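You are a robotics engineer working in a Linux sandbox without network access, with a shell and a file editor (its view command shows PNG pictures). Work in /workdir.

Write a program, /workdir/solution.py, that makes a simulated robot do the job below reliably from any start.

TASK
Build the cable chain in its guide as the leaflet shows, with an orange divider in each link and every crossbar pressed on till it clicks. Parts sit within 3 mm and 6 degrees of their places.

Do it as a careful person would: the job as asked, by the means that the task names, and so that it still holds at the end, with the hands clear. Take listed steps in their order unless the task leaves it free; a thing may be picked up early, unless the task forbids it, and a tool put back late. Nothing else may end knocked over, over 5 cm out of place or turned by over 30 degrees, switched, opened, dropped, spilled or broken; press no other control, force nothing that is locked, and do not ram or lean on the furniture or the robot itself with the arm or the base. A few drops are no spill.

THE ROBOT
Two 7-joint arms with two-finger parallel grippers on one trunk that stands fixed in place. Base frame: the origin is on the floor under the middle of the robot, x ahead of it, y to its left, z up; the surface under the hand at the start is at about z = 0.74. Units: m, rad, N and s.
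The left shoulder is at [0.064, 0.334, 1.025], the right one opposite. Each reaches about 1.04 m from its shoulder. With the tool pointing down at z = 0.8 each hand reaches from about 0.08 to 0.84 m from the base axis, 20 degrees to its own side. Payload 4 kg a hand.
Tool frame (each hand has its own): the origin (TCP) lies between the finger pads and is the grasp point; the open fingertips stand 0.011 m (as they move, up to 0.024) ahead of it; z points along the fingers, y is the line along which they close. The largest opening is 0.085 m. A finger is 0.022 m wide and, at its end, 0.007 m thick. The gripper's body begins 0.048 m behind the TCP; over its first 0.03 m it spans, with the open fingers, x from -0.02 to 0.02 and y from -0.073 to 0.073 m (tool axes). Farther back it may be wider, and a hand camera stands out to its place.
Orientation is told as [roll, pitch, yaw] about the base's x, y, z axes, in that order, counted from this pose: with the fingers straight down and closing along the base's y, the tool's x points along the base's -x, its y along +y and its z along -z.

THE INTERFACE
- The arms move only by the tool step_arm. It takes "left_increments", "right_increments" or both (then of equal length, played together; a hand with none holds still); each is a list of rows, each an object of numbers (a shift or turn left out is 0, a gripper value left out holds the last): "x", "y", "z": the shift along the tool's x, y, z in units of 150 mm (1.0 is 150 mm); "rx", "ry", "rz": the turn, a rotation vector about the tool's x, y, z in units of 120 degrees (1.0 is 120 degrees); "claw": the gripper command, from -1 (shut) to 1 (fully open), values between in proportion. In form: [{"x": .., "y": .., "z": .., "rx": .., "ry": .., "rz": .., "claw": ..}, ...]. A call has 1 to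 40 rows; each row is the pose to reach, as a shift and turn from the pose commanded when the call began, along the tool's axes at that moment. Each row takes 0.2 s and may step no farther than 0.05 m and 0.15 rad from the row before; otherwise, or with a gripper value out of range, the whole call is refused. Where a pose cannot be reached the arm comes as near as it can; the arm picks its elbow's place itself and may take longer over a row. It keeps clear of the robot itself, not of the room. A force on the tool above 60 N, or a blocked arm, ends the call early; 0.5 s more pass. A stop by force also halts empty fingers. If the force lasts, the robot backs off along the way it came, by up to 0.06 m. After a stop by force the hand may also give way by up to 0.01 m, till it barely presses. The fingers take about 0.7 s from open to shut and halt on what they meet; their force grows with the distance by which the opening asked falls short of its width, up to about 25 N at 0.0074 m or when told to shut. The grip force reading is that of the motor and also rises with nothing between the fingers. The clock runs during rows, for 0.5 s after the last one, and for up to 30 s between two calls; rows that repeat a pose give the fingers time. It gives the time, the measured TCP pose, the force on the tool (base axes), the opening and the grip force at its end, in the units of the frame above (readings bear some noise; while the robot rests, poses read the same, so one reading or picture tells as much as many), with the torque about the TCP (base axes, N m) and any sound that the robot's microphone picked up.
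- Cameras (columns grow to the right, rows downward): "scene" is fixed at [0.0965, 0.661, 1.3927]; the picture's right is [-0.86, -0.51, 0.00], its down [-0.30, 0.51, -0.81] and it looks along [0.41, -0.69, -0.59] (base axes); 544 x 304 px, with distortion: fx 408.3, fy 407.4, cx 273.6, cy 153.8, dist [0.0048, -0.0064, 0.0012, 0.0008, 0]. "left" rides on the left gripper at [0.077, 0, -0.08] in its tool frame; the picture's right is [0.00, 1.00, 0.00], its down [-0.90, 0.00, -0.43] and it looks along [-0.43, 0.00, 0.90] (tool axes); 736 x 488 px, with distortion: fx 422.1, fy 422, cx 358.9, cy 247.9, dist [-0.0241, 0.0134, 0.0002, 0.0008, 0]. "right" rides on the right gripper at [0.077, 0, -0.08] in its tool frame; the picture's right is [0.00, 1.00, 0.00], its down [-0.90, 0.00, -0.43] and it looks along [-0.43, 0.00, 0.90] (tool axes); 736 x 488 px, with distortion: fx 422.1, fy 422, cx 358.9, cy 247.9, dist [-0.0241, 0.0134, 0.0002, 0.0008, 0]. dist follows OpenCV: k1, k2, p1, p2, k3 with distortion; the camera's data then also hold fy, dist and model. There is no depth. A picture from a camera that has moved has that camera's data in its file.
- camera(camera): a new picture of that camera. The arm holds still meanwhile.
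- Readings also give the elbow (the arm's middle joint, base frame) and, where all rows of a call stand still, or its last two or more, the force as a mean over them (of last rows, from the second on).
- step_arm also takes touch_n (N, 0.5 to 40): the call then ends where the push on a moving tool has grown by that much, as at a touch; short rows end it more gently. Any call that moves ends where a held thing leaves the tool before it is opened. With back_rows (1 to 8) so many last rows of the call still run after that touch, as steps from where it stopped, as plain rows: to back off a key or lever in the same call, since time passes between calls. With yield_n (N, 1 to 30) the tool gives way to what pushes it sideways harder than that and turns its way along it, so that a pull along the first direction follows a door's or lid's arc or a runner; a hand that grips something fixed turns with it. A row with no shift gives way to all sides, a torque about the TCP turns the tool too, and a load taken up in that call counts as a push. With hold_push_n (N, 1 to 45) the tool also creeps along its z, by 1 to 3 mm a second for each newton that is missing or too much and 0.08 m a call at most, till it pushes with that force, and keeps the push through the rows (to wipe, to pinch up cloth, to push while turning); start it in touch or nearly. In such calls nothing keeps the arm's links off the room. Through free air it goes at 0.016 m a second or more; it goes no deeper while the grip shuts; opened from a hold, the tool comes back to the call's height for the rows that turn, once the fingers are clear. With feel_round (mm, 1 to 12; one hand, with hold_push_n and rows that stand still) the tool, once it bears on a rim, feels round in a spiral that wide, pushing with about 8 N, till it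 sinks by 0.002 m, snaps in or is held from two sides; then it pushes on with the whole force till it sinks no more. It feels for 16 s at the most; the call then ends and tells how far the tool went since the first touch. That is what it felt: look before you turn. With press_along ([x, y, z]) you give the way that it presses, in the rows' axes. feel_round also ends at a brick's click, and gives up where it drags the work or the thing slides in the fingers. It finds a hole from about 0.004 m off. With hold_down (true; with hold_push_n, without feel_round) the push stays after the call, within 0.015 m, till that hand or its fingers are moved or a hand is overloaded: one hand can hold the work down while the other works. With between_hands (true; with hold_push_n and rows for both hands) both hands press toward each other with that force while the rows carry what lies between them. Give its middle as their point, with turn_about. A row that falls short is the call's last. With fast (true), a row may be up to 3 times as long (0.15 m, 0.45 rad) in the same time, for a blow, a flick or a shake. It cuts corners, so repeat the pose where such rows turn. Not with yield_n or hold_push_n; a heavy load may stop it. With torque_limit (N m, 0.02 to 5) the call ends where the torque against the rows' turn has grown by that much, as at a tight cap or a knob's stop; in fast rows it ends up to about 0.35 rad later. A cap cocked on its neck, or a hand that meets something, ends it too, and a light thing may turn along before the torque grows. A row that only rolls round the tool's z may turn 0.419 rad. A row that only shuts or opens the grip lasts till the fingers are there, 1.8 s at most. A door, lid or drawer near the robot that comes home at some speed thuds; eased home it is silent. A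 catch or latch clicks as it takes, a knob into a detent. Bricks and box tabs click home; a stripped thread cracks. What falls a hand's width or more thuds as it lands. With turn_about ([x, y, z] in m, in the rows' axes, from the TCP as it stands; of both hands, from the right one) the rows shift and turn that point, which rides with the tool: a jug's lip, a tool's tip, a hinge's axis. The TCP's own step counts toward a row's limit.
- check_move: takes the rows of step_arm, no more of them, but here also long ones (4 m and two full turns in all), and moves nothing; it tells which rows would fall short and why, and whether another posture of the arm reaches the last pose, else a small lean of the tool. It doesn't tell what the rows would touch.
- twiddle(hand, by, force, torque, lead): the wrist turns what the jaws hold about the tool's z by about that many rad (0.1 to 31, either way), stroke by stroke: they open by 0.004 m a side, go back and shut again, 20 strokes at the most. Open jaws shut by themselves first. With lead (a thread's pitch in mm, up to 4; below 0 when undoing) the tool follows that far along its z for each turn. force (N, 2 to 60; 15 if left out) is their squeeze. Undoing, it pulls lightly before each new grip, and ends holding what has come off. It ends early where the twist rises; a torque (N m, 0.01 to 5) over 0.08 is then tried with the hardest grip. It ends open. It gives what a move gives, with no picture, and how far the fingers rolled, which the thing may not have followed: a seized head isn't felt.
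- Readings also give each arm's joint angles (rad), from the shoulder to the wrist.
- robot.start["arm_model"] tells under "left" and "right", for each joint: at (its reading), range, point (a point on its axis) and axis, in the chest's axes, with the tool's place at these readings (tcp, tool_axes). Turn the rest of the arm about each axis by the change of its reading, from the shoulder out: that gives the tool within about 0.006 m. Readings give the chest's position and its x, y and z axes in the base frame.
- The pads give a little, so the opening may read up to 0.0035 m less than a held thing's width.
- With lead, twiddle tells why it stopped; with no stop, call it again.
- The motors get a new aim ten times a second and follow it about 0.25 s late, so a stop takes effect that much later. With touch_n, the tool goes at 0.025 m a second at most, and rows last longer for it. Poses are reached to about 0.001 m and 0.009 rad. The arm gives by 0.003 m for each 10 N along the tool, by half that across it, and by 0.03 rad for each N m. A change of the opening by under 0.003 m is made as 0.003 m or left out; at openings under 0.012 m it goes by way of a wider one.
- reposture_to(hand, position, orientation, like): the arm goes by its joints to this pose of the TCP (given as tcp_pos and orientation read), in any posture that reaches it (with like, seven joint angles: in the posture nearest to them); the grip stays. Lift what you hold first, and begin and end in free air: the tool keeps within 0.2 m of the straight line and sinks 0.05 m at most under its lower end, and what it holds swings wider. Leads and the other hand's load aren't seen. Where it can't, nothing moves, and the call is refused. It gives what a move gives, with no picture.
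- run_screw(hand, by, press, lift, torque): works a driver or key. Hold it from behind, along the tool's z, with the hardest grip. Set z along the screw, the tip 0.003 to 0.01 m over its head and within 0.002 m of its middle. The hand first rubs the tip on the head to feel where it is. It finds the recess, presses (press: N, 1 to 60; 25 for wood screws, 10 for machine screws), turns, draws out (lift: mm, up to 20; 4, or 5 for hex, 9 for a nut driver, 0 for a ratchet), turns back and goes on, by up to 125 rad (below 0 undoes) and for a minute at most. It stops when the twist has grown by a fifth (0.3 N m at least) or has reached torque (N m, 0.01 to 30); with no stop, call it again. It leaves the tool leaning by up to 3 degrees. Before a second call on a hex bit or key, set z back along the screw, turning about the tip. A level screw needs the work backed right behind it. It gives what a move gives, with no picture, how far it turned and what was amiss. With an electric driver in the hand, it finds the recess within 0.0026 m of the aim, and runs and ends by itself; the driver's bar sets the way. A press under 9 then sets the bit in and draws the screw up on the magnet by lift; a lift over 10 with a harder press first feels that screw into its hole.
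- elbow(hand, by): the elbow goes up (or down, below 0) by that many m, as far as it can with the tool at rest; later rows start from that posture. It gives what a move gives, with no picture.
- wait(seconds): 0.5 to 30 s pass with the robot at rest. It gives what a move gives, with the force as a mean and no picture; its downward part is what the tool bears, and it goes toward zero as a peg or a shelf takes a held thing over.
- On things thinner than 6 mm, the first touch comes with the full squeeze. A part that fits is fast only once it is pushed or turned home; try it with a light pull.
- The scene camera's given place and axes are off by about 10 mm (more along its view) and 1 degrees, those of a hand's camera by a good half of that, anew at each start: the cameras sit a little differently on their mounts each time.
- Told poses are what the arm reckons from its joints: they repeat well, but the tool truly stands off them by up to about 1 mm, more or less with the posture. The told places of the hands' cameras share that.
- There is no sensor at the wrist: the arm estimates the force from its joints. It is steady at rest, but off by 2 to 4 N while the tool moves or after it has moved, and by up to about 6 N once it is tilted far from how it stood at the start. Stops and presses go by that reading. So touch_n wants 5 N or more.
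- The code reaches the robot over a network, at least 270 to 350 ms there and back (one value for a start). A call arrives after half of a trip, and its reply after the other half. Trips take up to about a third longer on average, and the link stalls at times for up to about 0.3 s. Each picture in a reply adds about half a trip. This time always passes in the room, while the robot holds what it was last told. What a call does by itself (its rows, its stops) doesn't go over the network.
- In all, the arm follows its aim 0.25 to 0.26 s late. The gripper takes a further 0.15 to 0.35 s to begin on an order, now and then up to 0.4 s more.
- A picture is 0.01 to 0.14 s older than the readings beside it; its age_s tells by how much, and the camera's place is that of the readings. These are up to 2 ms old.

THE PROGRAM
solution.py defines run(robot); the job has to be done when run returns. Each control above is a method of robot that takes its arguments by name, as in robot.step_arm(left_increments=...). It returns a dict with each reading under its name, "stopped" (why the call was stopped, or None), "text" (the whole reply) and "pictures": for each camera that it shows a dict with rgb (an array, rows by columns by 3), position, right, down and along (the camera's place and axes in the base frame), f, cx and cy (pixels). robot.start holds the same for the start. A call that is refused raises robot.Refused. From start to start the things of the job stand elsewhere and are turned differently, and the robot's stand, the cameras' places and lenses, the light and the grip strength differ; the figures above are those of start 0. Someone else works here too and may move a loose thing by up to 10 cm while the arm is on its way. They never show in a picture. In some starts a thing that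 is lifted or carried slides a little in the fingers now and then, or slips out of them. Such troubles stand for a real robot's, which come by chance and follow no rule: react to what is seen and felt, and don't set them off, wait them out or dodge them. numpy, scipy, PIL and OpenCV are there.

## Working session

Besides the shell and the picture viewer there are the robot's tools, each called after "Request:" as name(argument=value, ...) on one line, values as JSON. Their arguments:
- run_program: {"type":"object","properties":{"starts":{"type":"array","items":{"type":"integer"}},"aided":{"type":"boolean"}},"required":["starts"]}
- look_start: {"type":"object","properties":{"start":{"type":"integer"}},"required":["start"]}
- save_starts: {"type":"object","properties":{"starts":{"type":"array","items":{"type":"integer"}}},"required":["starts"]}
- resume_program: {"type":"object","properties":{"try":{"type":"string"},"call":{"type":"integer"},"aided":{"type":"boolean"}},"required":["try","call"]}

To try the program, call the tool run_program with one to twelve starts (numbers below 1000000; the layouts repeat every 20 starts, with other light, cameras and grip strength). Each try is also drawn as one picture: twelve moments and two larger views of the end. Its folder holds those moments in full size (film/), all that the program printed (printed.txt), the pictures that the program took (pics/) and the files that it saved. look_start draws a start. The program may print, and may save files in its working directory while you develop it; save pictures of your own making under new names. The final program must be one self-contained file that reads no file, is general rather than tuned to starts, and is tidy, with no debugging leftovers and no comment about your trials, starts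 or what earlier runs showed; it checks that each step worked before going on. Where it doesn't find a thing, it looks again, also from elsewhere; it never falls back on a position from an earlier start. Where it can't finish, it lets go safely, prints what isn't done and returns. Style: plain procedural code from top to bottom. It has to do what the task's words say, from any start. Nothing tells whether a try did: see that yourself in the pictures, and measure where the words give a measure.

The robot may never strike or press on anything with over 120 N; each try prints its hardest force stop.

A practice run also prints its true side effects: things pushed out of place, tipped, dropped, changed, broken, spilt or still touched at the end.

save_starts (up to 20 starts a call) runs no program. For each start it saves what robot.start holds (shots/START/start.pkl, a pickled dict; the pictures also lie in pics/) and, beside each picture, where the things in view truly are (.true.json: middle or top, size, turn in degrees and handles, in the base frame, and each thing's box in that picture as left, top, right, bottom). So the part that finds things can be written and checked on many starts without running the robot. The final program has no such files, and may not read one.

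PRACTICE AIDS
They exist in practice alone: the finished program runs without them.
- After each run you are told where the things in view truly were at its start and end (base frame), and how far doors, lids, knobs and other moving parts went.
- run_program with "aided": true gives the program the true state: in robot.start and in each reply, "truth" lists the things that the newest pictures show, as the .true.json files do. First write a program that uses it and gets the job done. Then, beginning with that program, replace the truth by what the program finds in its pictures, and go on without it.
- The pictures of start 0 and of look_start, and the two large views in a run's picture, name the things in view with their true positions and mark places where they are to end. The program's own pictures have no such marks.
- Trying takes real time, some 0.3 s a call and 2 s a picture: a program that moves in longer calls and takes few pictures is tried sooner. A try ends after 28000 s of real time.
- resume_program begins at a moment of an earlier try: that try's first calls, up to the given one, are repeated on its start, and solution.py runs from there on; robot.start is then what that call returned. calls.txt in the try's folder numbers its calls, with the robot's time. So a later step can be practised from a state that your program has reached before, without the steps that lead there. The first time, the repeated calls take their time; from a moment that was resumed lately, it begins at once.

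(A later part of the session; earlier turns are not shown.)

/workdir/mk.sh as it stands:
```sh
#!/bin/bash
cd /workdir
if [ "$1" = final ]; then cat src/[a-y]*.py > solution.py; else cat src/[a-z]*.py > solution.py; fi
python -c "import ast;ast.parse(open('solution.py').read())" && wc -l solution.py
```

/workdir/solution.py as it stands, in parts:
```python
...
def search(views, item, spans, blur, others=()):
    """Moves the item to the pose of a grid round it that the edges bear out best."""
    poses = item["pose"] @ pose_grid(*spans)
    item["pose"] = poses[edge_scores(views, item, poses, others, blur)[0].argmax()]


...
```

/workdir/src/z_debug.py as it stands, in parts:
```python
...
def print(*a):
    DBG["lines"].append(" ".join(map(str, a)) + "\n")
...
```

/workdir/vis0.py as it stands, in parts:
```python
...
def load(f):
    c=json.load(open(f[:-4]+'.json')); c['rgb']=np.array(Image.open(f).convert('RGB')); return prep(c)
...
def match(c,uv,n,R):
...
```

Request:
run_program(starts=[227,239,321,228,238,214], aided=true)

```text
start 227: the program ran to its end; ended at 1228 s after 471 calls; force stops 0; side effects: none; picture: runs/037_start227/film.png
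truly, at the start (base frame, m): chain link middle [0.584, 0.16, 0.757], turned 103.0 degrees; divider middle [0.435, -0.374, 0.763], turned -92.0 degrees; chain link middle [0.45, -0.043, 0.757], turned 136.0 degrees; divider middle [0.477, -0.376, 0.763], turned -92.0 degrees; chain link middle [0.464, 0.076, 0.757], turned -153.0 degrees; divider middle [0.519, -0.377, 0.763], turned -92.0 degrees; chain link middle [0.467, -0.178, 0.757], turned -30.0 degrees; divider middle [0.561, -0.379, 0.763], turned -92.0 degrees; chain link middle [0.471, -0.276, 0.757], turned -179.0 degrees; divider middle [0.602, -0.38, 0.763], turned -92.0 degrees; end bracket middle [0.702, 0.14, 0.757], turned -75.0 degrees; crossbar middle [0.438, -0.501, 0.747], turned -142.0 degrees; crossbar middle [0.721, -0.314, 0.747], turned 33.0 degrees; crossbar middle [0.531, -0.461, 0.747], turned 145.0 degrees; crossbar middle [0.585, -0.109, 0.747], turned -175.0 degrees; crossbar middle [0.654, -0.454, 0.747], turned -104.0 degrees
truly, at the end (base frame, m): chain link middle [0.653, 0.013, 0.761], turned -90.0 degrees; divider middle [0.653, -0.015, 0.763], turned -90.0 degrees; chain link middle [0.654, -0.099, 0.761], turned -90.0 degrees; divider middle [0.654, -0.071, 0.763], turned -90.0 degrees; chain link middle [0.653, -0.043, 0.761], turned -90.0 degrees; divider middle [0.654, -0.127, 0.763], turned -90.0 degrees; chain link middle [0.654, -0.155, 0.761], turned -90.0 degrees; divider middle [0.654, -0.183, 0.763], turned -90.0 degrees; chain link middle [0.654, -0.211, 0.761], turned -90.0 degrees; divider middle [0.654, -0.239, 0.763], turned -90.0 degrees; end bracket middle [0.654, -0.261, 0.761], turned -90.0 degrees; crossbar middle [0.654, -0.239, 0.776], turned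 -90.0 degrees; crossbar middle [0.653, -0.071, 0.776], turned 90.0 degrees; crossbar middle [0.654, -0.183, 0.776], turned 90.0 degrees; crossbar middle [0.653, -0.015, 0.776], turned 90.0 degrees; crossbar middle [0.654, -0.127, 0.776], turned -90.0 degrees
truly, parts that move: brown mailer right front ear turns from 90 (shut) to 0 (open) degrees: -0 at the start, -0 to -0 on the way, -0 at the end; brown mailer right inner wall turns from 90 (shut) to 0 (open) degrees: 0 at the start, 0 to 0 on the way, 0 at the end; brown mailer right wall top turns from 90 (shut) to 0 (open) degrees: 0 at the start, 0 to 0 on the way, 0 at the end
link 5: the right arm was stopped: stopped in row 4 (right hand): the held thing left the tool; the commanded pose is now the measured one
end bracket 1: the end bracket is not in the fingers
crossbar 1: TEST FAULT after close_in
The chain is built.
inspect l0.41/162 l0.40/164 l0.38/170 l0.40/187 l0.33/132 d0.23/13 d0.49/13 d0.52/14 d0.52/13 d0.40/12 e0.64/151 c0.70/89 c0.72/59 c0.70/60 c0.67/87 c0.57/58

start 239: the program ran to its end; ended at 1967 s after 699 calls; force stops 0; side effects: none; picture: runs/037_start239/film.png
truly, at the start (base frame, m): chain link middle [0.518, 0.279, 0.757], turned -71.0 degrees; divider middle [0.567, -0.321, 0.763], turned -87.0 degrees; chain link middle [0.559, 0.082, 0.757], turned -35.0 degrees; divider middle [0.609, -0.319, 0.763], turned -87.0 degrees; chain link middle [0.573, -0.025, 0.757], turned -179.0 degrees; divider middle [0.651, -0.317, 0.763], turned -87.0 degrees; chain link middle [0.551, -0.121, 0.757], turned -175.0 degrees; divider middle [0.693, -0.315, 0.763], turned -87.0 degrees; chain link middle [0.564, -0.208, 0.757], turned -172.0 degrees;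 divider middle [0.735, -0.313, 0.763], turned -87.0 degrees; end bracket middle [0.669, 0.285, 0.757], turned -150.0 degrees; crossbar middle [0.692, -0.398, 0.747], turned -135.0 degrees; crossbar middle [0.846, -0.419, 0.747], turned -56.0 degrees; crossbar middle [0.571, -0.437, 0.747], turned 55.0 degrees; crossbar middle [0.473, -0.215, 0.747], turned -130.0 degrees; crossbar middle [0.787, -0.217, 0.747], turned 16.0 degrees
truly, at the end (base frame, m): chain link middle [0.703, 0.113, 0.761], turned -90.0 degrees; divider middle [0.704, -0.138, 0.763], turned -90.0 degrees; chain link middle [0.704, 0.057, 0.761], turned -90.0 degrees; divider middle [0.704, -0.082, 0.763], turned 90.0 degrees; chain link middle [0.704, 0.001, 0.761], turned -90.0 degrees; divider middle [0.704, -0.027, 0.763], turned -90.0 degrees; chain link middle [0.704, -0.055, 0.761], turned -90.0 degrees; divider middle [0.704, 0.029, 0.763], turned 90.0 degrees; chain link middle [0.704, -0.11, 0.761], turned -90.0 degrees; divider middle [0.703, 0.085, 0.763], turned 90.0 degrees; end bracket middle [0.704, -0.16, 0.761], turned -90.0 degrees; crossbar middle [0.704, 0.029, 0.776], turned 90.0 degrees; crossbar middle [0.704, -0.027, 0.776], turned 90.0 degrees; crossbar middle [0.704, -0.083, 0.776], turned -90.0 degrees; crossbar middle [0.703, 0.085, 0.776], turned -90.0 degrees; crossbar middle [0.704, -0.138, 0.776], turned 90.0 degrees
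truly, parts that move: brown mailer right inner wall turns from 90 (shut) to 0 (open) degrees: 0 at the start, 0 to 0 on the way, 0 at the end; brown mailer right front ear turns from 90 (shut) to 0 (open) degrees: -0 at the start, -0 to -0 on the way, -0 at the end; brown mailer right wall top turns from 90 (shut) to 0 (open) degrees: 0 at the start, 0 to 0 on the way, 0 at the end; brown mailer right outer wall turns from 90 (shut) to 0 (open) degrees: -0 at the start, -0 to -0 on the way, -0 at the end; brown mailer right back ear turns from 90 (shut) to 0 (open) degrees: 0 at the start, 0 to 0 on the way, 0 at the end
link 1: TEST FAULT after check_seated
link 3: the link is no longer where it was
link 5: TEST FAULT after check_seated
end bracket 1: TEST FAULT after seat_seen
divider 4: TEST FAULT after seat_seen
crossbar 2: TEST FAULT after close_in
crossbar 2: TEST FAULT after take_up
The chain is built.
inspect l0.41/157 l0.45/178 l0.47/167 l0.45/163 l0.40/119 d0.41/13 d0.55/15 d0.58/14 e0.65/158 d0.44/14 d0.39/14 c0.65/54 c0.71/57 c0.68/54 c0.69/57 c0.71/86

start 321: the program ran to its end; ended at 2586 s after 949 calls; force stops 0; side effects: none; picture: runs/037_start321/film.png
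truly, at the start (base frame, m): chain link middle [0.527, 0.176, 0.757], turned 133.0 degrees; divider middle [0.506, -0.388, 0.763], turned -88.0 degrees; chain link middle [0.784, 0.081, 0.757], turned -79.0 degrees; divider middle [0.548, -0.387, 0.763], turned -88.0 degrees; chain link middle [0.526, -0.151, 0.757], turned 50.0 degrees; divider middle [0.59, -0.385, 0.763], turned -88.0 degrees; chain link middle [0.527, -0.021, 0.757], turned -163.0 degrees; divider middle [0.632, -0.384, 0.763], turned -88.0 degrees; chain link middle [0.561, -0.271, 0.757], turned -18.0 degrees; divider middle [0.674, -0.382, 0.763], turned -88.0 degrees; end bracket middle [0.698, 0.247, 0.757], turned -160.0 degrees; crossbar middle [0.567, -0.462, 0.747], turned 86.0 degrees; crossbar middle [0.473, -0.529, 0.747], turned -165.0 degrees; crossbar middle [0.737, -0.406, 0.747], turned -157.0 degrees; crossbar middle [0.653, -0.275, 0.748], turned -18.0 degrees; crossbar middle [0.9, -0.516, 0.747], turned 54.0 degrees
truly, at the end (base frame, m): chain link middle [0.704, -0.213, 0.761], turned -90.0 degrees; divider middle [0.704, -0.241, 0.763], turned -90.0 degrees; chain link middle [0.703, 0.012, 0.761], turned -90.0 degrees; divider middle [0.704, -0.185, 0.763], turned -90.0 degrees; chain link middle [0.704, -0.101, 0.761], turned -90.0 degrees; divider middle [0.704, -0.129, 0.763], turned -90.0 degrees; chain link middle [0.704, -0.044, 0.761], turned -90.0 degrees; divider middle [0.704, -0.072, 0.763], turned -90.0 degrees; chain link middle [0.704, -0.157, 0.761], turned -90.0 degrees; divider middle [0.704, -0.016, 0.763], turned -90.0 degrees; end bracket middle [0.704, -0.263, 0.761], turned -91.0 degrees; crossbar middle [0.704, -0.072, 0.776], turned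 90.0 degrees; crossbar middle [0.704, -0.129, 0.776], turned -90.0 degrees; crossbar middle [0.703, -0.016, 0.776], turned -90.0 degrees; crossbar middle [0.704, -0.241, 0.776], turned -90.0 degrees; crossbar middle [0.704, -0.185, 0.776], turned 90.0 degrees
truly, parts that move: brown mailer right front ear turns from 90 (shut) to 0 (open) degrees: -0 at the start, -0 to -0 on the way, -0 at the end; brown mailer right inner wall turns from 90 (shut) to 0 (open) degrees: 0 at the start, 0 to 0 on the way, 0 at the end; brown mailer right wall top turns from 90 (shut) to 0 (open) degrees: 0 at the start, 0 to 0 on the way, 0 at the end; brown mailer right outer wall turns from 90 (shut) to 0 (open) degrees: -0 at the start, -0 to -0 on the way, -0 at the end; brown mailer right lid wing turns from 90 (shut) to 0 (open) degrees: 0 at the start, 0 to 0 on the way, 0 at the end
link 1: the left arm was stopped: stopped in row 6 (left hand): the held thing left the tool; the commanded pose is now the measured one
link 1: TEST FAULT after take_up
link 4: TEST FAULT after check_seated
link 5: TEST FAULT after seat_seen
divider 3: TEST FAULT after seat_seen
crossbar 1: TEST FAULT after close_in
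crossbar 1: TEST FAULT after take_up
crossbar 5: the right arm was stopped: stopped in row 10 (right hand): the held thing left the tool; the commanded pose is now the measured one
The chain is built.
inspect l0.45/161 l0.45/183 l0.43/167 l0.43/155 d0.49/12 d0.55/14 e0.65/157 l0.38/133 d0.57/14 d0.49/13 d0.32/13 c0.74/58 c0.74/59 c0.62/59 c0.76/57 c0.72/86

start 228: the program ran to its end; ended at 1523 s after 581 calls; force stops 0; side effects: none; picture: runs/037_start228/film.png
truly, at the start (base frame, m): chain link middle [0.507, 0.195, 0.757], turned 56.0 degrees; divider middle [0.493, -0.322, 0.763], turned -90.0 degrees; chain link middle [0.536, 0.04, 0.757], turned 3.0 degrees; divider middle [0.535, -0.322, 0.763], turned -90.0 degrees; chain link middle [0.5, -0.052, 0.757], turned -174.0 degrees; divider middle [0.577, -0.323, 0.763], turned -90.0 degrees; chain link middle [0.508, -0.154, 0.757], turned -175.0 degrees; divider middle [0.619, -0.323, 0.763], turned -90.0 degrees; chain link middle [0.557, -0.256, 0.757], turned 179.0 degrees; divider middle [0.661, -0.323, 0.763], turned -90.0 degrees; end bracket middle [0.622, 0.211, 0.757], turned -122.0 degrees; crossbar middle [0.672, -0.386, 0.747], turned -126.0 degrees; crossbar middle [0.824, -0.362, 0.747], turned 130.0 degrees; crossbar middle [0.428, -0.337, 0.747], turned -21.0 degrees; crossbar middle [0.57, -0.401, 0.747], turned -178.0 degrees; crossbar middle [0.761, -0.316, 0.747], turned -162.0 degrees
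truly, at the end (base frame, m): chain link middle [0.653, 0.062, 0.761], turned -90.0 degrees; divider middle [0.654, 0.034, 0.763], turned -90.0 degrees; chain link middle [0.654, 0.006, 0.761], turned -90.0 degrees; divider middle [0.654, -0.022, 0.763], turned -90.0 degrees; chain link middle [0.653, -0.05, 0.761], turned -90.0 degrees; divider middle [0.653, -0.078, 0.763], turned -90.0 degrees; chain link middle [0.653, -0.106, 0.761], turned -90.0 degrees; divider middle [0.653, -0.135, 0.763], turned -90.0 degrees; chain link middle [0.653, -0.162, 0.761], turned -90.0 degrees; divider middle [0.653, -0.191, 0.763], turned -89.0 degrees; end bracket middle [0.652, -0.212, 0.761], turned -90.0 degrees; crossbar middle [0.653, -0.134, 0.776], turned -90.0 degrees; crossbar middle [0.653, -0.078, 0.776], turned -90.0 degrees; crossbar middle [0.654, -0.022, 0.776], turned -90.0 degrees; crossbar middle [0.653, -0.19, 0.776], turned -90.0 degrees; crossbar middle [0.653, 0.034, 0.776], turned -90.0 degrees
link 2: TEST FAULT after install
link 5: TEST FAULT after install
end bracket 1: the right arm was stopped: stopped in row 9 (right hand): the held thing left the tool; the commanded pose is now the measured one
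end bracket 1: TEST FAULT after take_up
divider 3: TEST FAULT after install
crossbar 2: TEST FAULT after press_home
The chain is built.
inspect l0.44/185 l0.43/163 l0.45/160 l0.38/149 l0.30/131 d0.48/13 d0.45/14 e0.68/146 d0.20/11 d0.49/13 c0.68/86 c0.70/89 c0.70/59 c0.58/60 c0.69/57 d0.34/13

start 238: the program ran to its end; ended at 1481 s after 540 calls; force stops 0; side effects: none; picture: runs/037_start238/film.png
truly, at the start (base frame, m): chain link middle [0.484, 0.31, 0.757], turned -170.0 degrees; divider middle [0.367, -0.277, 0.763], turned -87.0 degrees; chain link middle [0.382, 0.091, 0.757], turned 16.0 degrees; divider middle [0.409, -0.275, 0.763], turned -87.0 degrees; chain link middle [0.35, -0.063, 0.757], turned -166.0 degrees; divider middle [0.451, -0.272, 0.763], turned -87.0 degrees; chain link middle [0.384, -0.173, 0.757], turned -77.0 degrees; divider middle [0.493, -0.27, 0.763], turned -87.0 degrees; chain link middle [0.291, -0.207, 0.757], turned 80.0 degrees; divider middle [0.535, -0.267, 0.763], turned -87.0 degrees; end bracket middle [0.645, 0.223, 0.757], turned 20.0 degrees; crossbar middle [0.607, -0.237, 0.747], turned 176.0 degrees; crossbar middle [0.656, -0.356, 0.747], turned -1.0 degrees; crossbar middle [0.548, -0.42, 0.747], turned -134.0 degrees; crossbar middle [0.295, -0.372, 0.747], turned -62.0 degrees; crossbar middle [0.397, -0.364, 0.747], turned -22.0 degrees
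truly, at the end (base frame, m): chain link middle [0.503, 0.112, 0.761], turned -90.0 degrees; divider middle [0.504, -0.141, 0.763], turned -90.0 degrees; chain link middle [0.504, 0.056, 0.761], turned -90.0 degrees; divider middle [0.504, -0.085, 0.763], turned -90.0 degrees; chain link middle [0.504, 0.0, 0.761], turned -90.0 degrees; divider middle [0.504, -0.028, 0.763], turned -90.0 degrees; chain link middle [0.504, -0.057, 0.761], turned -90.0 degrees; divider middle [0.504, 0.028, 0.763], turned -90.0 degrees; chain link middle [0.504, -0.113, 0.761], turned -90.0 degrees; divider middle [0.504, 0.084, 0.763], turned -90.0 degrees; end bracket middle [0.504, -0.163, 0.761], turned -90.0 degrees; crossbar middle [0.503, 0.084, 0.776], turned 90.0 degrees; crossbar middle [0.504, 0.028, 0.776], turned -90.0 degrees; crossbar middle [0.504, -0.085, 0.776], turned -90.0 degrees; crossbar middle [0.504, -0.141, 0.776], turned 90.0 degrees; crossbar middle [0.504, -0.028, 0.776], turned -90.0 degrees
truly, parts that move: brown mailer right inner wall turns from 90 (shut) to 0 (open) degrees: 0 at the start, 0 to 0 on the way, 0 at the end; brown mailer right outer wall turns from 90 (shut) to 0 (open) degrees: -0 at the start, -0 to -0 on the way, -0 at the end
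link 1: the link is no longer where it was
link 2: the left arm was stopped: stopped in row 10 (left hand): the held thing left the tool; the commanded pose is now the measured one
crossbar 4: TEST FAULT after install
The chain is built.
inspect l0.46/189 d0.50/15 d0.39/14 d0.60/13 d0.61/12 d0.20/9 l0.48/168 l0.40/134 l0.41/165 e0.74/140 c0.58/62 c0.63/61 c0.65/61 l0.41/174 c0.72/82 c0.65/90

start 214: the program ran to its end; ended at 1538 s after 547 calls; force stops 0; side effects: none; picture: runs/037_start214/film.png
truly, at the start (base frame, m): chain link middle [0.644, 0.328, 0.757], turned -36.0 degrees; divider middle [0.519, -0.311, 0.763], turned -75.0 degrees; chain link middle [0.557, 0.081, 0.757], turned 84.0 degrees; divider middle [0.559, -0.301, 0.763], turned -75.0 degrees; chain link middle [0.58, -0.025, 0.757], turned 175.0 degrees; divider middle [0.6, -0.29, 0.763], turned -75.0 degrees; chain link middle [0.55, -0.111, 0.757], turned 3.0 degrees; divider middle [0.641, -0.279, 0.763], turned -75.0 degrees; chain link middle [0.518, -0.191, 0.757], turned 1.0 degrees; divider middle [0.681, -0.269, 0.763], turned -75.0 degrees; end bracket middle [0.774, 0.321, 0.757], turned 74.0 degrees; crossbar middle [0.645, -0.175, 0.747], turned -148.0 degrees; crossbar middle [0.668, -0.376, 0.747], turned 85.0 degrees; crossbar middle [0.729, -0.41, 0.747], turned 167.0 degrees; crossbar middle [0.631, -0.441, 0.747], turned 102.0 degrees; crossbar middle [0.879, -0.409, 0.747], turned 168.0 degrees
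truly, at the end (base frame, m): chain link middle [0.703, 0.113, 0.761], turned -90.0 degrees; divider middle [0.704, -0.139, 0.763], turned -89.0 degrees; chain link middle [0.704, 0.057, 0.761], turned -90.0 degrees; divider middle [0.704, -0.083, 0.763], turned -90.0 degrees; chain link middle [0.704, 0.001, 0.761], turned -90.0 degrees; divider middle [0.704, -0.027, 0.763], turned -91.0 degrees; chain link middle [0.704, -0.055, 0.761], turned -90.0 degrees; divider middle [0.704, 0.029, 0.763], turned -90.0 degrees; chain link middle [0.704, -0.111, 0.761], turned -90.0 degrees; divider middle [0.703, 0.085, 0.763], turned -90.0 degrees; end bracket middle [0.704, -0.161, 0.761], turned -90.0 degrees; crossbar middle [0.703, 0.085, 0.776], turned -90.0 degrees; crossbar middle [0.704, 0.029, 0.776], turned -90.0 degrees; crossbar middle [0.704, -0.083, 0.776], turned -90.0 degrees; crossbar middle [0.704, -0.139, 0.776], turned -90.0 degrees; crossbar middle [0.703, -0.027, 0.776], turned -90.0 degrees
truly, parts that move: brown mailer right inner wall turns from 90 (shut) to 0 (open) degrees: 0 at the start, 0 to 0 on the way, 0 at the end; brown mailer right front ear turns from 90 (shut) to 0 (open) degrees: -0 at the start, -0 to -0 on the way, -0 at the end; brown mailer right wall top turns from 90 (shut) to 0 (open) degrees: 0 at the start, 0 to 0 on the way, 0 at the end
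link 5: TEST FAULT after install
end bracket 1: the end bracket is not in the fingers
end bracket 1: TEST FAULT after set_down
divider 2: TEST FAULT after check_seated
The chain is built.
inspect l0.38/183 l0.40/162 l0.41/159 l0.38/165 l0.27/126 d0.26/12 e0.61/157 d0.52/14 d0.55/13 d0.49/12 c0.72/58 c0.65/59 c0.78/83 c0.74/57 c0.74/86 d0.55/14
```

```bash
cd /workdir; grep -B4 -A6 "not in the fingers" runs/037_start227/full.txt runs/037_start214/full.txt runs/035_start208/full.txt -h | cut -c1-170; cat > t56.py <<'EOF'
from lib import *
import re
for r,st in ((37,227),(37,214),(35,208)):
    txt=open(f'runs/0{r}_start{st}/full.txt').read().split('\n')
    for i,l in enumerate(txt):
        if 'not in the fingers' in l:
            t=float(re.match(r'== t(\d+)',[x for x in txt[:i] if x.startswith('==')][-1]).group(1))
            M=[m for m in pickle.load(open(f'runs/0{r}_start{st}/moves.pkl','rb')) if t<m['t']<t+30]
            print(st,l)
            for m in M:
                h='left' if 'left_increments' in m['args'] or m['args'].get('hand')=='left' else 'right'; rows=m['args'].get(h+'_increments',[{}])
                print('  ',m['name'],h,len(rows),rows[-1].get('claw'),m['t'],m['stopped'],m[h][1][:3,3])
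EOF
python t56.py | head -50; grep -h "" runs/037_start227/calls.txt | head -3
```

```text
  #42 seated 0.56 [-0.71  0.07 -0.18  0.02  0.05 -0.1 ]
== t474 end bracket at [0.7  0.14] left lean -37 build
  #43 spot True [ 0.27  0.28 -0.04] 0.6
   feel 8 short -0.3 off [-0.04 -0.41] F [2.4, -0.6, 0.0]  
end bracket 1: the end bracket is not in the fingers
stock ends at 54 missing ['end bracket'] wall -0.585
  #54 anyhow end bracket 11v 0.58 [0.718, 0.199, 0.757] tilt 0 true off [-0.26  0.77  0.01] tilt 0
  #54 anyhow end bracket 11v 0.27 [0.909, 0.395, 0.76] tilt 174 true off [191.17 196.84   3.02] tilt 0
  #58 anyhow end bracket 4v 0.68 [0.718, 0.199, 0.757] tilt 0 true off [-0.38  1.06  0.01] tilt 0
== t617 end bracket at [0.72 0.2 ] left lean -37 build
  #59 spot True [ 0.73 -0.14  0.03] 0.62
--
== t486 end bracket at [0.77 0.32] left lean -15 move w5 tilt 0>0 lean>-15 to [ 0.54 -0.  ]
  #41 spot True [-0.11  0.6   0.24] 0.78
   feel 8 short -0.1 off [-0.39 -0.37] F [0.1, 0.2, -0.6]  
   grip 0.0
end bracket 1: the end bracket is not in the fingers
stock ends at 52 missing ['end bracket'] wall -0.485
  #52 anyhow end bracket 11v 0.40 [0.837, 0.329, 0.757] tilt 0 true off [ 0.33 -0.42  0.  ] tilt 0
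  #54 anyhow end bracket 2v 0.61 [0.837, 0.329, 0.757] tilt 0 true off [ 0.1  -0.39  0.01] tilt 0
== t661 end bracket at [0.84 0.33] left lean -23 move w5 tilt 0>0 lean>-23 to [ 0.54 -0.  ]
  #55 spot True [-0.36 -0.19 -0.25] 0.72
   feel 8 short -0.2 off [-0.16 -0.13] F [-1.5, 0.4, 0.6]  
--
  #17 seated 0.60 [ 0.92  0.41  0.46  0.19 -0.08  0.04]
== t196 link at [ 0.5  -0.05] right lean -0 build
  #18 spot True [-0.18 -0.69  0.18] 0.62
   feel 8 short 0.4 off [-0.03 -0.38] F [-1.3, -1.4, 1.3]  
link 3: the link is not in the fingers
stock ends at 29 missing ['link'] wall -0.535
  #29 anyhow link 11v 0.62 [0.51, 0.032, 0.757] tilt 0 true off [0.4  0.08 0.  ] tilt 0
  #33 anyhow link 4v 0.68 [0.51, 0.032, 0.757] tilt 0 true off [0.35 0.28 0.01] tilt 0
== t338 link at [0.51 0.03] right lean -0 build
  #34 spot True [-0.17 -0.18  0.11] 0.61
   feel 8 short -0.2 off [-0.13  0.06] F [0.1, 0.4, 1.8]  
--
== t983 divider at [0.44 0.  ] right lean 30 turn w20 tilt 90>0 lean>-60 to [0.46 0.  ]
  #94 spot True [ 0.  0. -0.] 0.7
   feel 8 short -0.3 off [-0.6   0.61] F [-0.2, 1.4, 0.6]  
   grip 0.0
divider 1: the divider is not in the fingers
stock ends at 105 missing ['divider'] wall -0.535
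  #105 anyhow divider 11v 0.88 [0.442, -0.004, 0.742] tilt 90 true off [ 0.67 -0.21  0.  ] tilt 90
  #105 anyhow divider 11v 0.44 [0.488, 0.374, 0.746] tilt 85 true off [ 47.29 378.49   3.66] tilt 90
  #109 anyhow divider 4v 0.91 [0.442, -0.004, 0.742] tilt 90 true off [0.6  0.13 0.  ] tilt 90
== t1155 divider at [ 0.45 -0.01] right lean -45 turn w20 tilt 90>0 lean>45 to [0.46 0.07]
  #110 spot True [ 0. -0.  0.] 0.71
227 end bracket 1: the end bracket is not in the fingers
   reposture_to left 1 None 476.1 None [0.5   0.319 1.1  ]
   step_arm left 15 0.6000000000000001 480.1 None [0.686 0.201 0.84 ]
   step_arm left 2 None 482.0 None [0.686 0.201 0.84 ]
   step_arm left 21 None 487.1 None [0.699 0.152 0.774]
   step_arm left 1 -1.0 489.1 None [0.699 0.152 0.774]
   step_arm left 1 0.6000000000000001 490.9 None [0.699 0.152 0.774]
   step_arm left 6 None 493.0 None [0.688 0.194 0.83 ]
   step_arm left 2 0.6000000000000001 494.2 None [0.686 0.201 0.839]
   step_arm left 16 None 498.3 None [0.5  0.32 1.1 ]
   reposture_to left 1 None 499.3 None [0.5  0.32 1.1 ]
   step_arm left 6 None 501.3 None [0.419 0.42  1.1  ]
   reposture_to left 1 None 503.2 None [0.5  0.32 1.1 ]
214 end bracket 1: the end bracket is not in the fingers
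   step_arm right 2 None 486.1 None [ 0.38 -0.31  1.1 ]
   reposture_to left 1 None 514.3 None [0.5   0.319 1.1  ]
208 link 3: the link is not in the fingers
   reposture_to right 1 None 197.9 None [ 0.5 -0.3  1.1]
   step_arm right 11 0.6000000000000001 201.1 None [ 0.504 -0.051  0.836]
   step_arm right 2 None 203.2 None [ 0.505 -0.051  0.837]
   step_arm right 17 None 207.4 None [ 0.504 -0.051  0.772]
   step_arm right 1 -1.0 209.4 None [ 0.504 -0.051  0.772]
   step_arm right 1 0.6000000000000001 211.3 None [ 0.504 -0.051  0.772]
   step_arm right 6 None 213.3 None [ 0.505 -0.051  0.828]
   step_arm right 2 None 214.6 None [ 0.505 -0.051  0.827]
   step_arm right 13 None 218.0 None [ 0.5 -0.3  1.1]
   reposture_to right 1 None 219.1 None [ 0.5 -0.3  1.1]
   step_arm right 6 None 221.1 None [ 0.38 -0.31  1.1 ]
   reposture_to left 1 None 223.4 None [0.5  0.32 1.1 ]
208 divider 1: the divider is not in the fingers
   step_arm right 18 None 983.2 None [ 0.38 -0.31  1.1 ]
1 2.3 s step_arm
2 10.4 s reposture_to
3 12.5 s step_arm
```

```bash
cd /workdir; ./mk.sh final; cp solution.py keep_038.py; cat > /tmp/unused.py <<'EOF'
import ast,re,sys
s=open('/workdir/solution.py').read(); t=ast.parse(s)
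names=[n.name for n in t.body if isinstance(n,(ast.FunctionDef,ast.ClassDef))]+[x.id for n in t.body if isinstance(n,ast.Assign) for tg in n.targets for x in ast.walk(tg) if isinstance(x,ast.Name)]
used={n.id for n in ast.walk(t) if isinstance(n,ast.Name) and isinstance(n.ctx,ast.Load)}
print('unused',[n for n in names if n not in used], 'dups',[n for n in set(names) if names.count(n)>1])
import builtins
for f in t.body:
    if isinstance(f,ast.FunctionDef):
        st={n.id for n in ast.walk(f) if isinstance(n,ast.Name) and isinstance(n.ctx,ast.Store)}|{a.arg for n in ast.walk(f) if isinstance(n,ast.arguments) for a in n.args+([n.vararg] if n.vararg else [])+([n.kwarg] if n.kwarg else [])}|{n.name for n in ast.walk(f) if isinstance(n,(ast.FunctionDef,ast.ExceptHandler)) and n is not f}
        ld={n.id for n in ast.walk(f) if isinstance(n,ast.Name) and isinstance(n.ctx,ast.Load)}
        if st-ld-{'_',None}: print(f.name,'unused local',st-ld-{'_'})
        und=ld-st-set(names)-set(dir(builtins))-{'np','cv2','fft','ConvexHull','cKDTree','Rotation','product'}
        if und: print(f.name,'undefined',und)
print(max(map(len,s.split('\n'))), [l for l in s.split('\n') if re.search(r'DBG|TEST|truth|pickle|open\(',l)])
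EOF
python /tmp/unused.py; grep -n "#" solution.py | grep -v -- "-----" | cut -c1-150
```

```text
1814 solution.py
unused ['run'] dups []
119 []
526:# kind: yaws to try (from, to, step, in degrees) and the least support that counts
657:# kind: the kinds whose colour can be taken for its own
690:        # glare makes a divider as pale as the rack's wood, so only deep orange counts on the rack
706:        # on the chain it shows bright against the links, where these stand above the guide's bright rails
797:        # a divider's two ends are alike
963:# kind: how far the fingertips go past the point of a pinch and how far they stay above the part's foot, and the
964:# pinches: the axis to close along, the point midway between the two faces, their distance (all in mm)
969:# further pinches, good only for moving a part about or turning it
978:# how far a narrow and a wide pinch may be off square: turned about the vertical, rolled, shifted aside
1332:# places high over the table to take pictures from: x, y, yaw and lean in degrees
1591:        # a crossbar is held by its rim alone: it cannot slide far without falling
1603:# kind: how far short of its seat it may stay when let go, the opening to let go with,
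1604:# and the offsets (along, across; in mm) to try in turn
1659:    # one picture does not tell how far away a thing as small as a divider is; its height was felt
1734:                # with no way back, the part is lowered where it is till it rests
```

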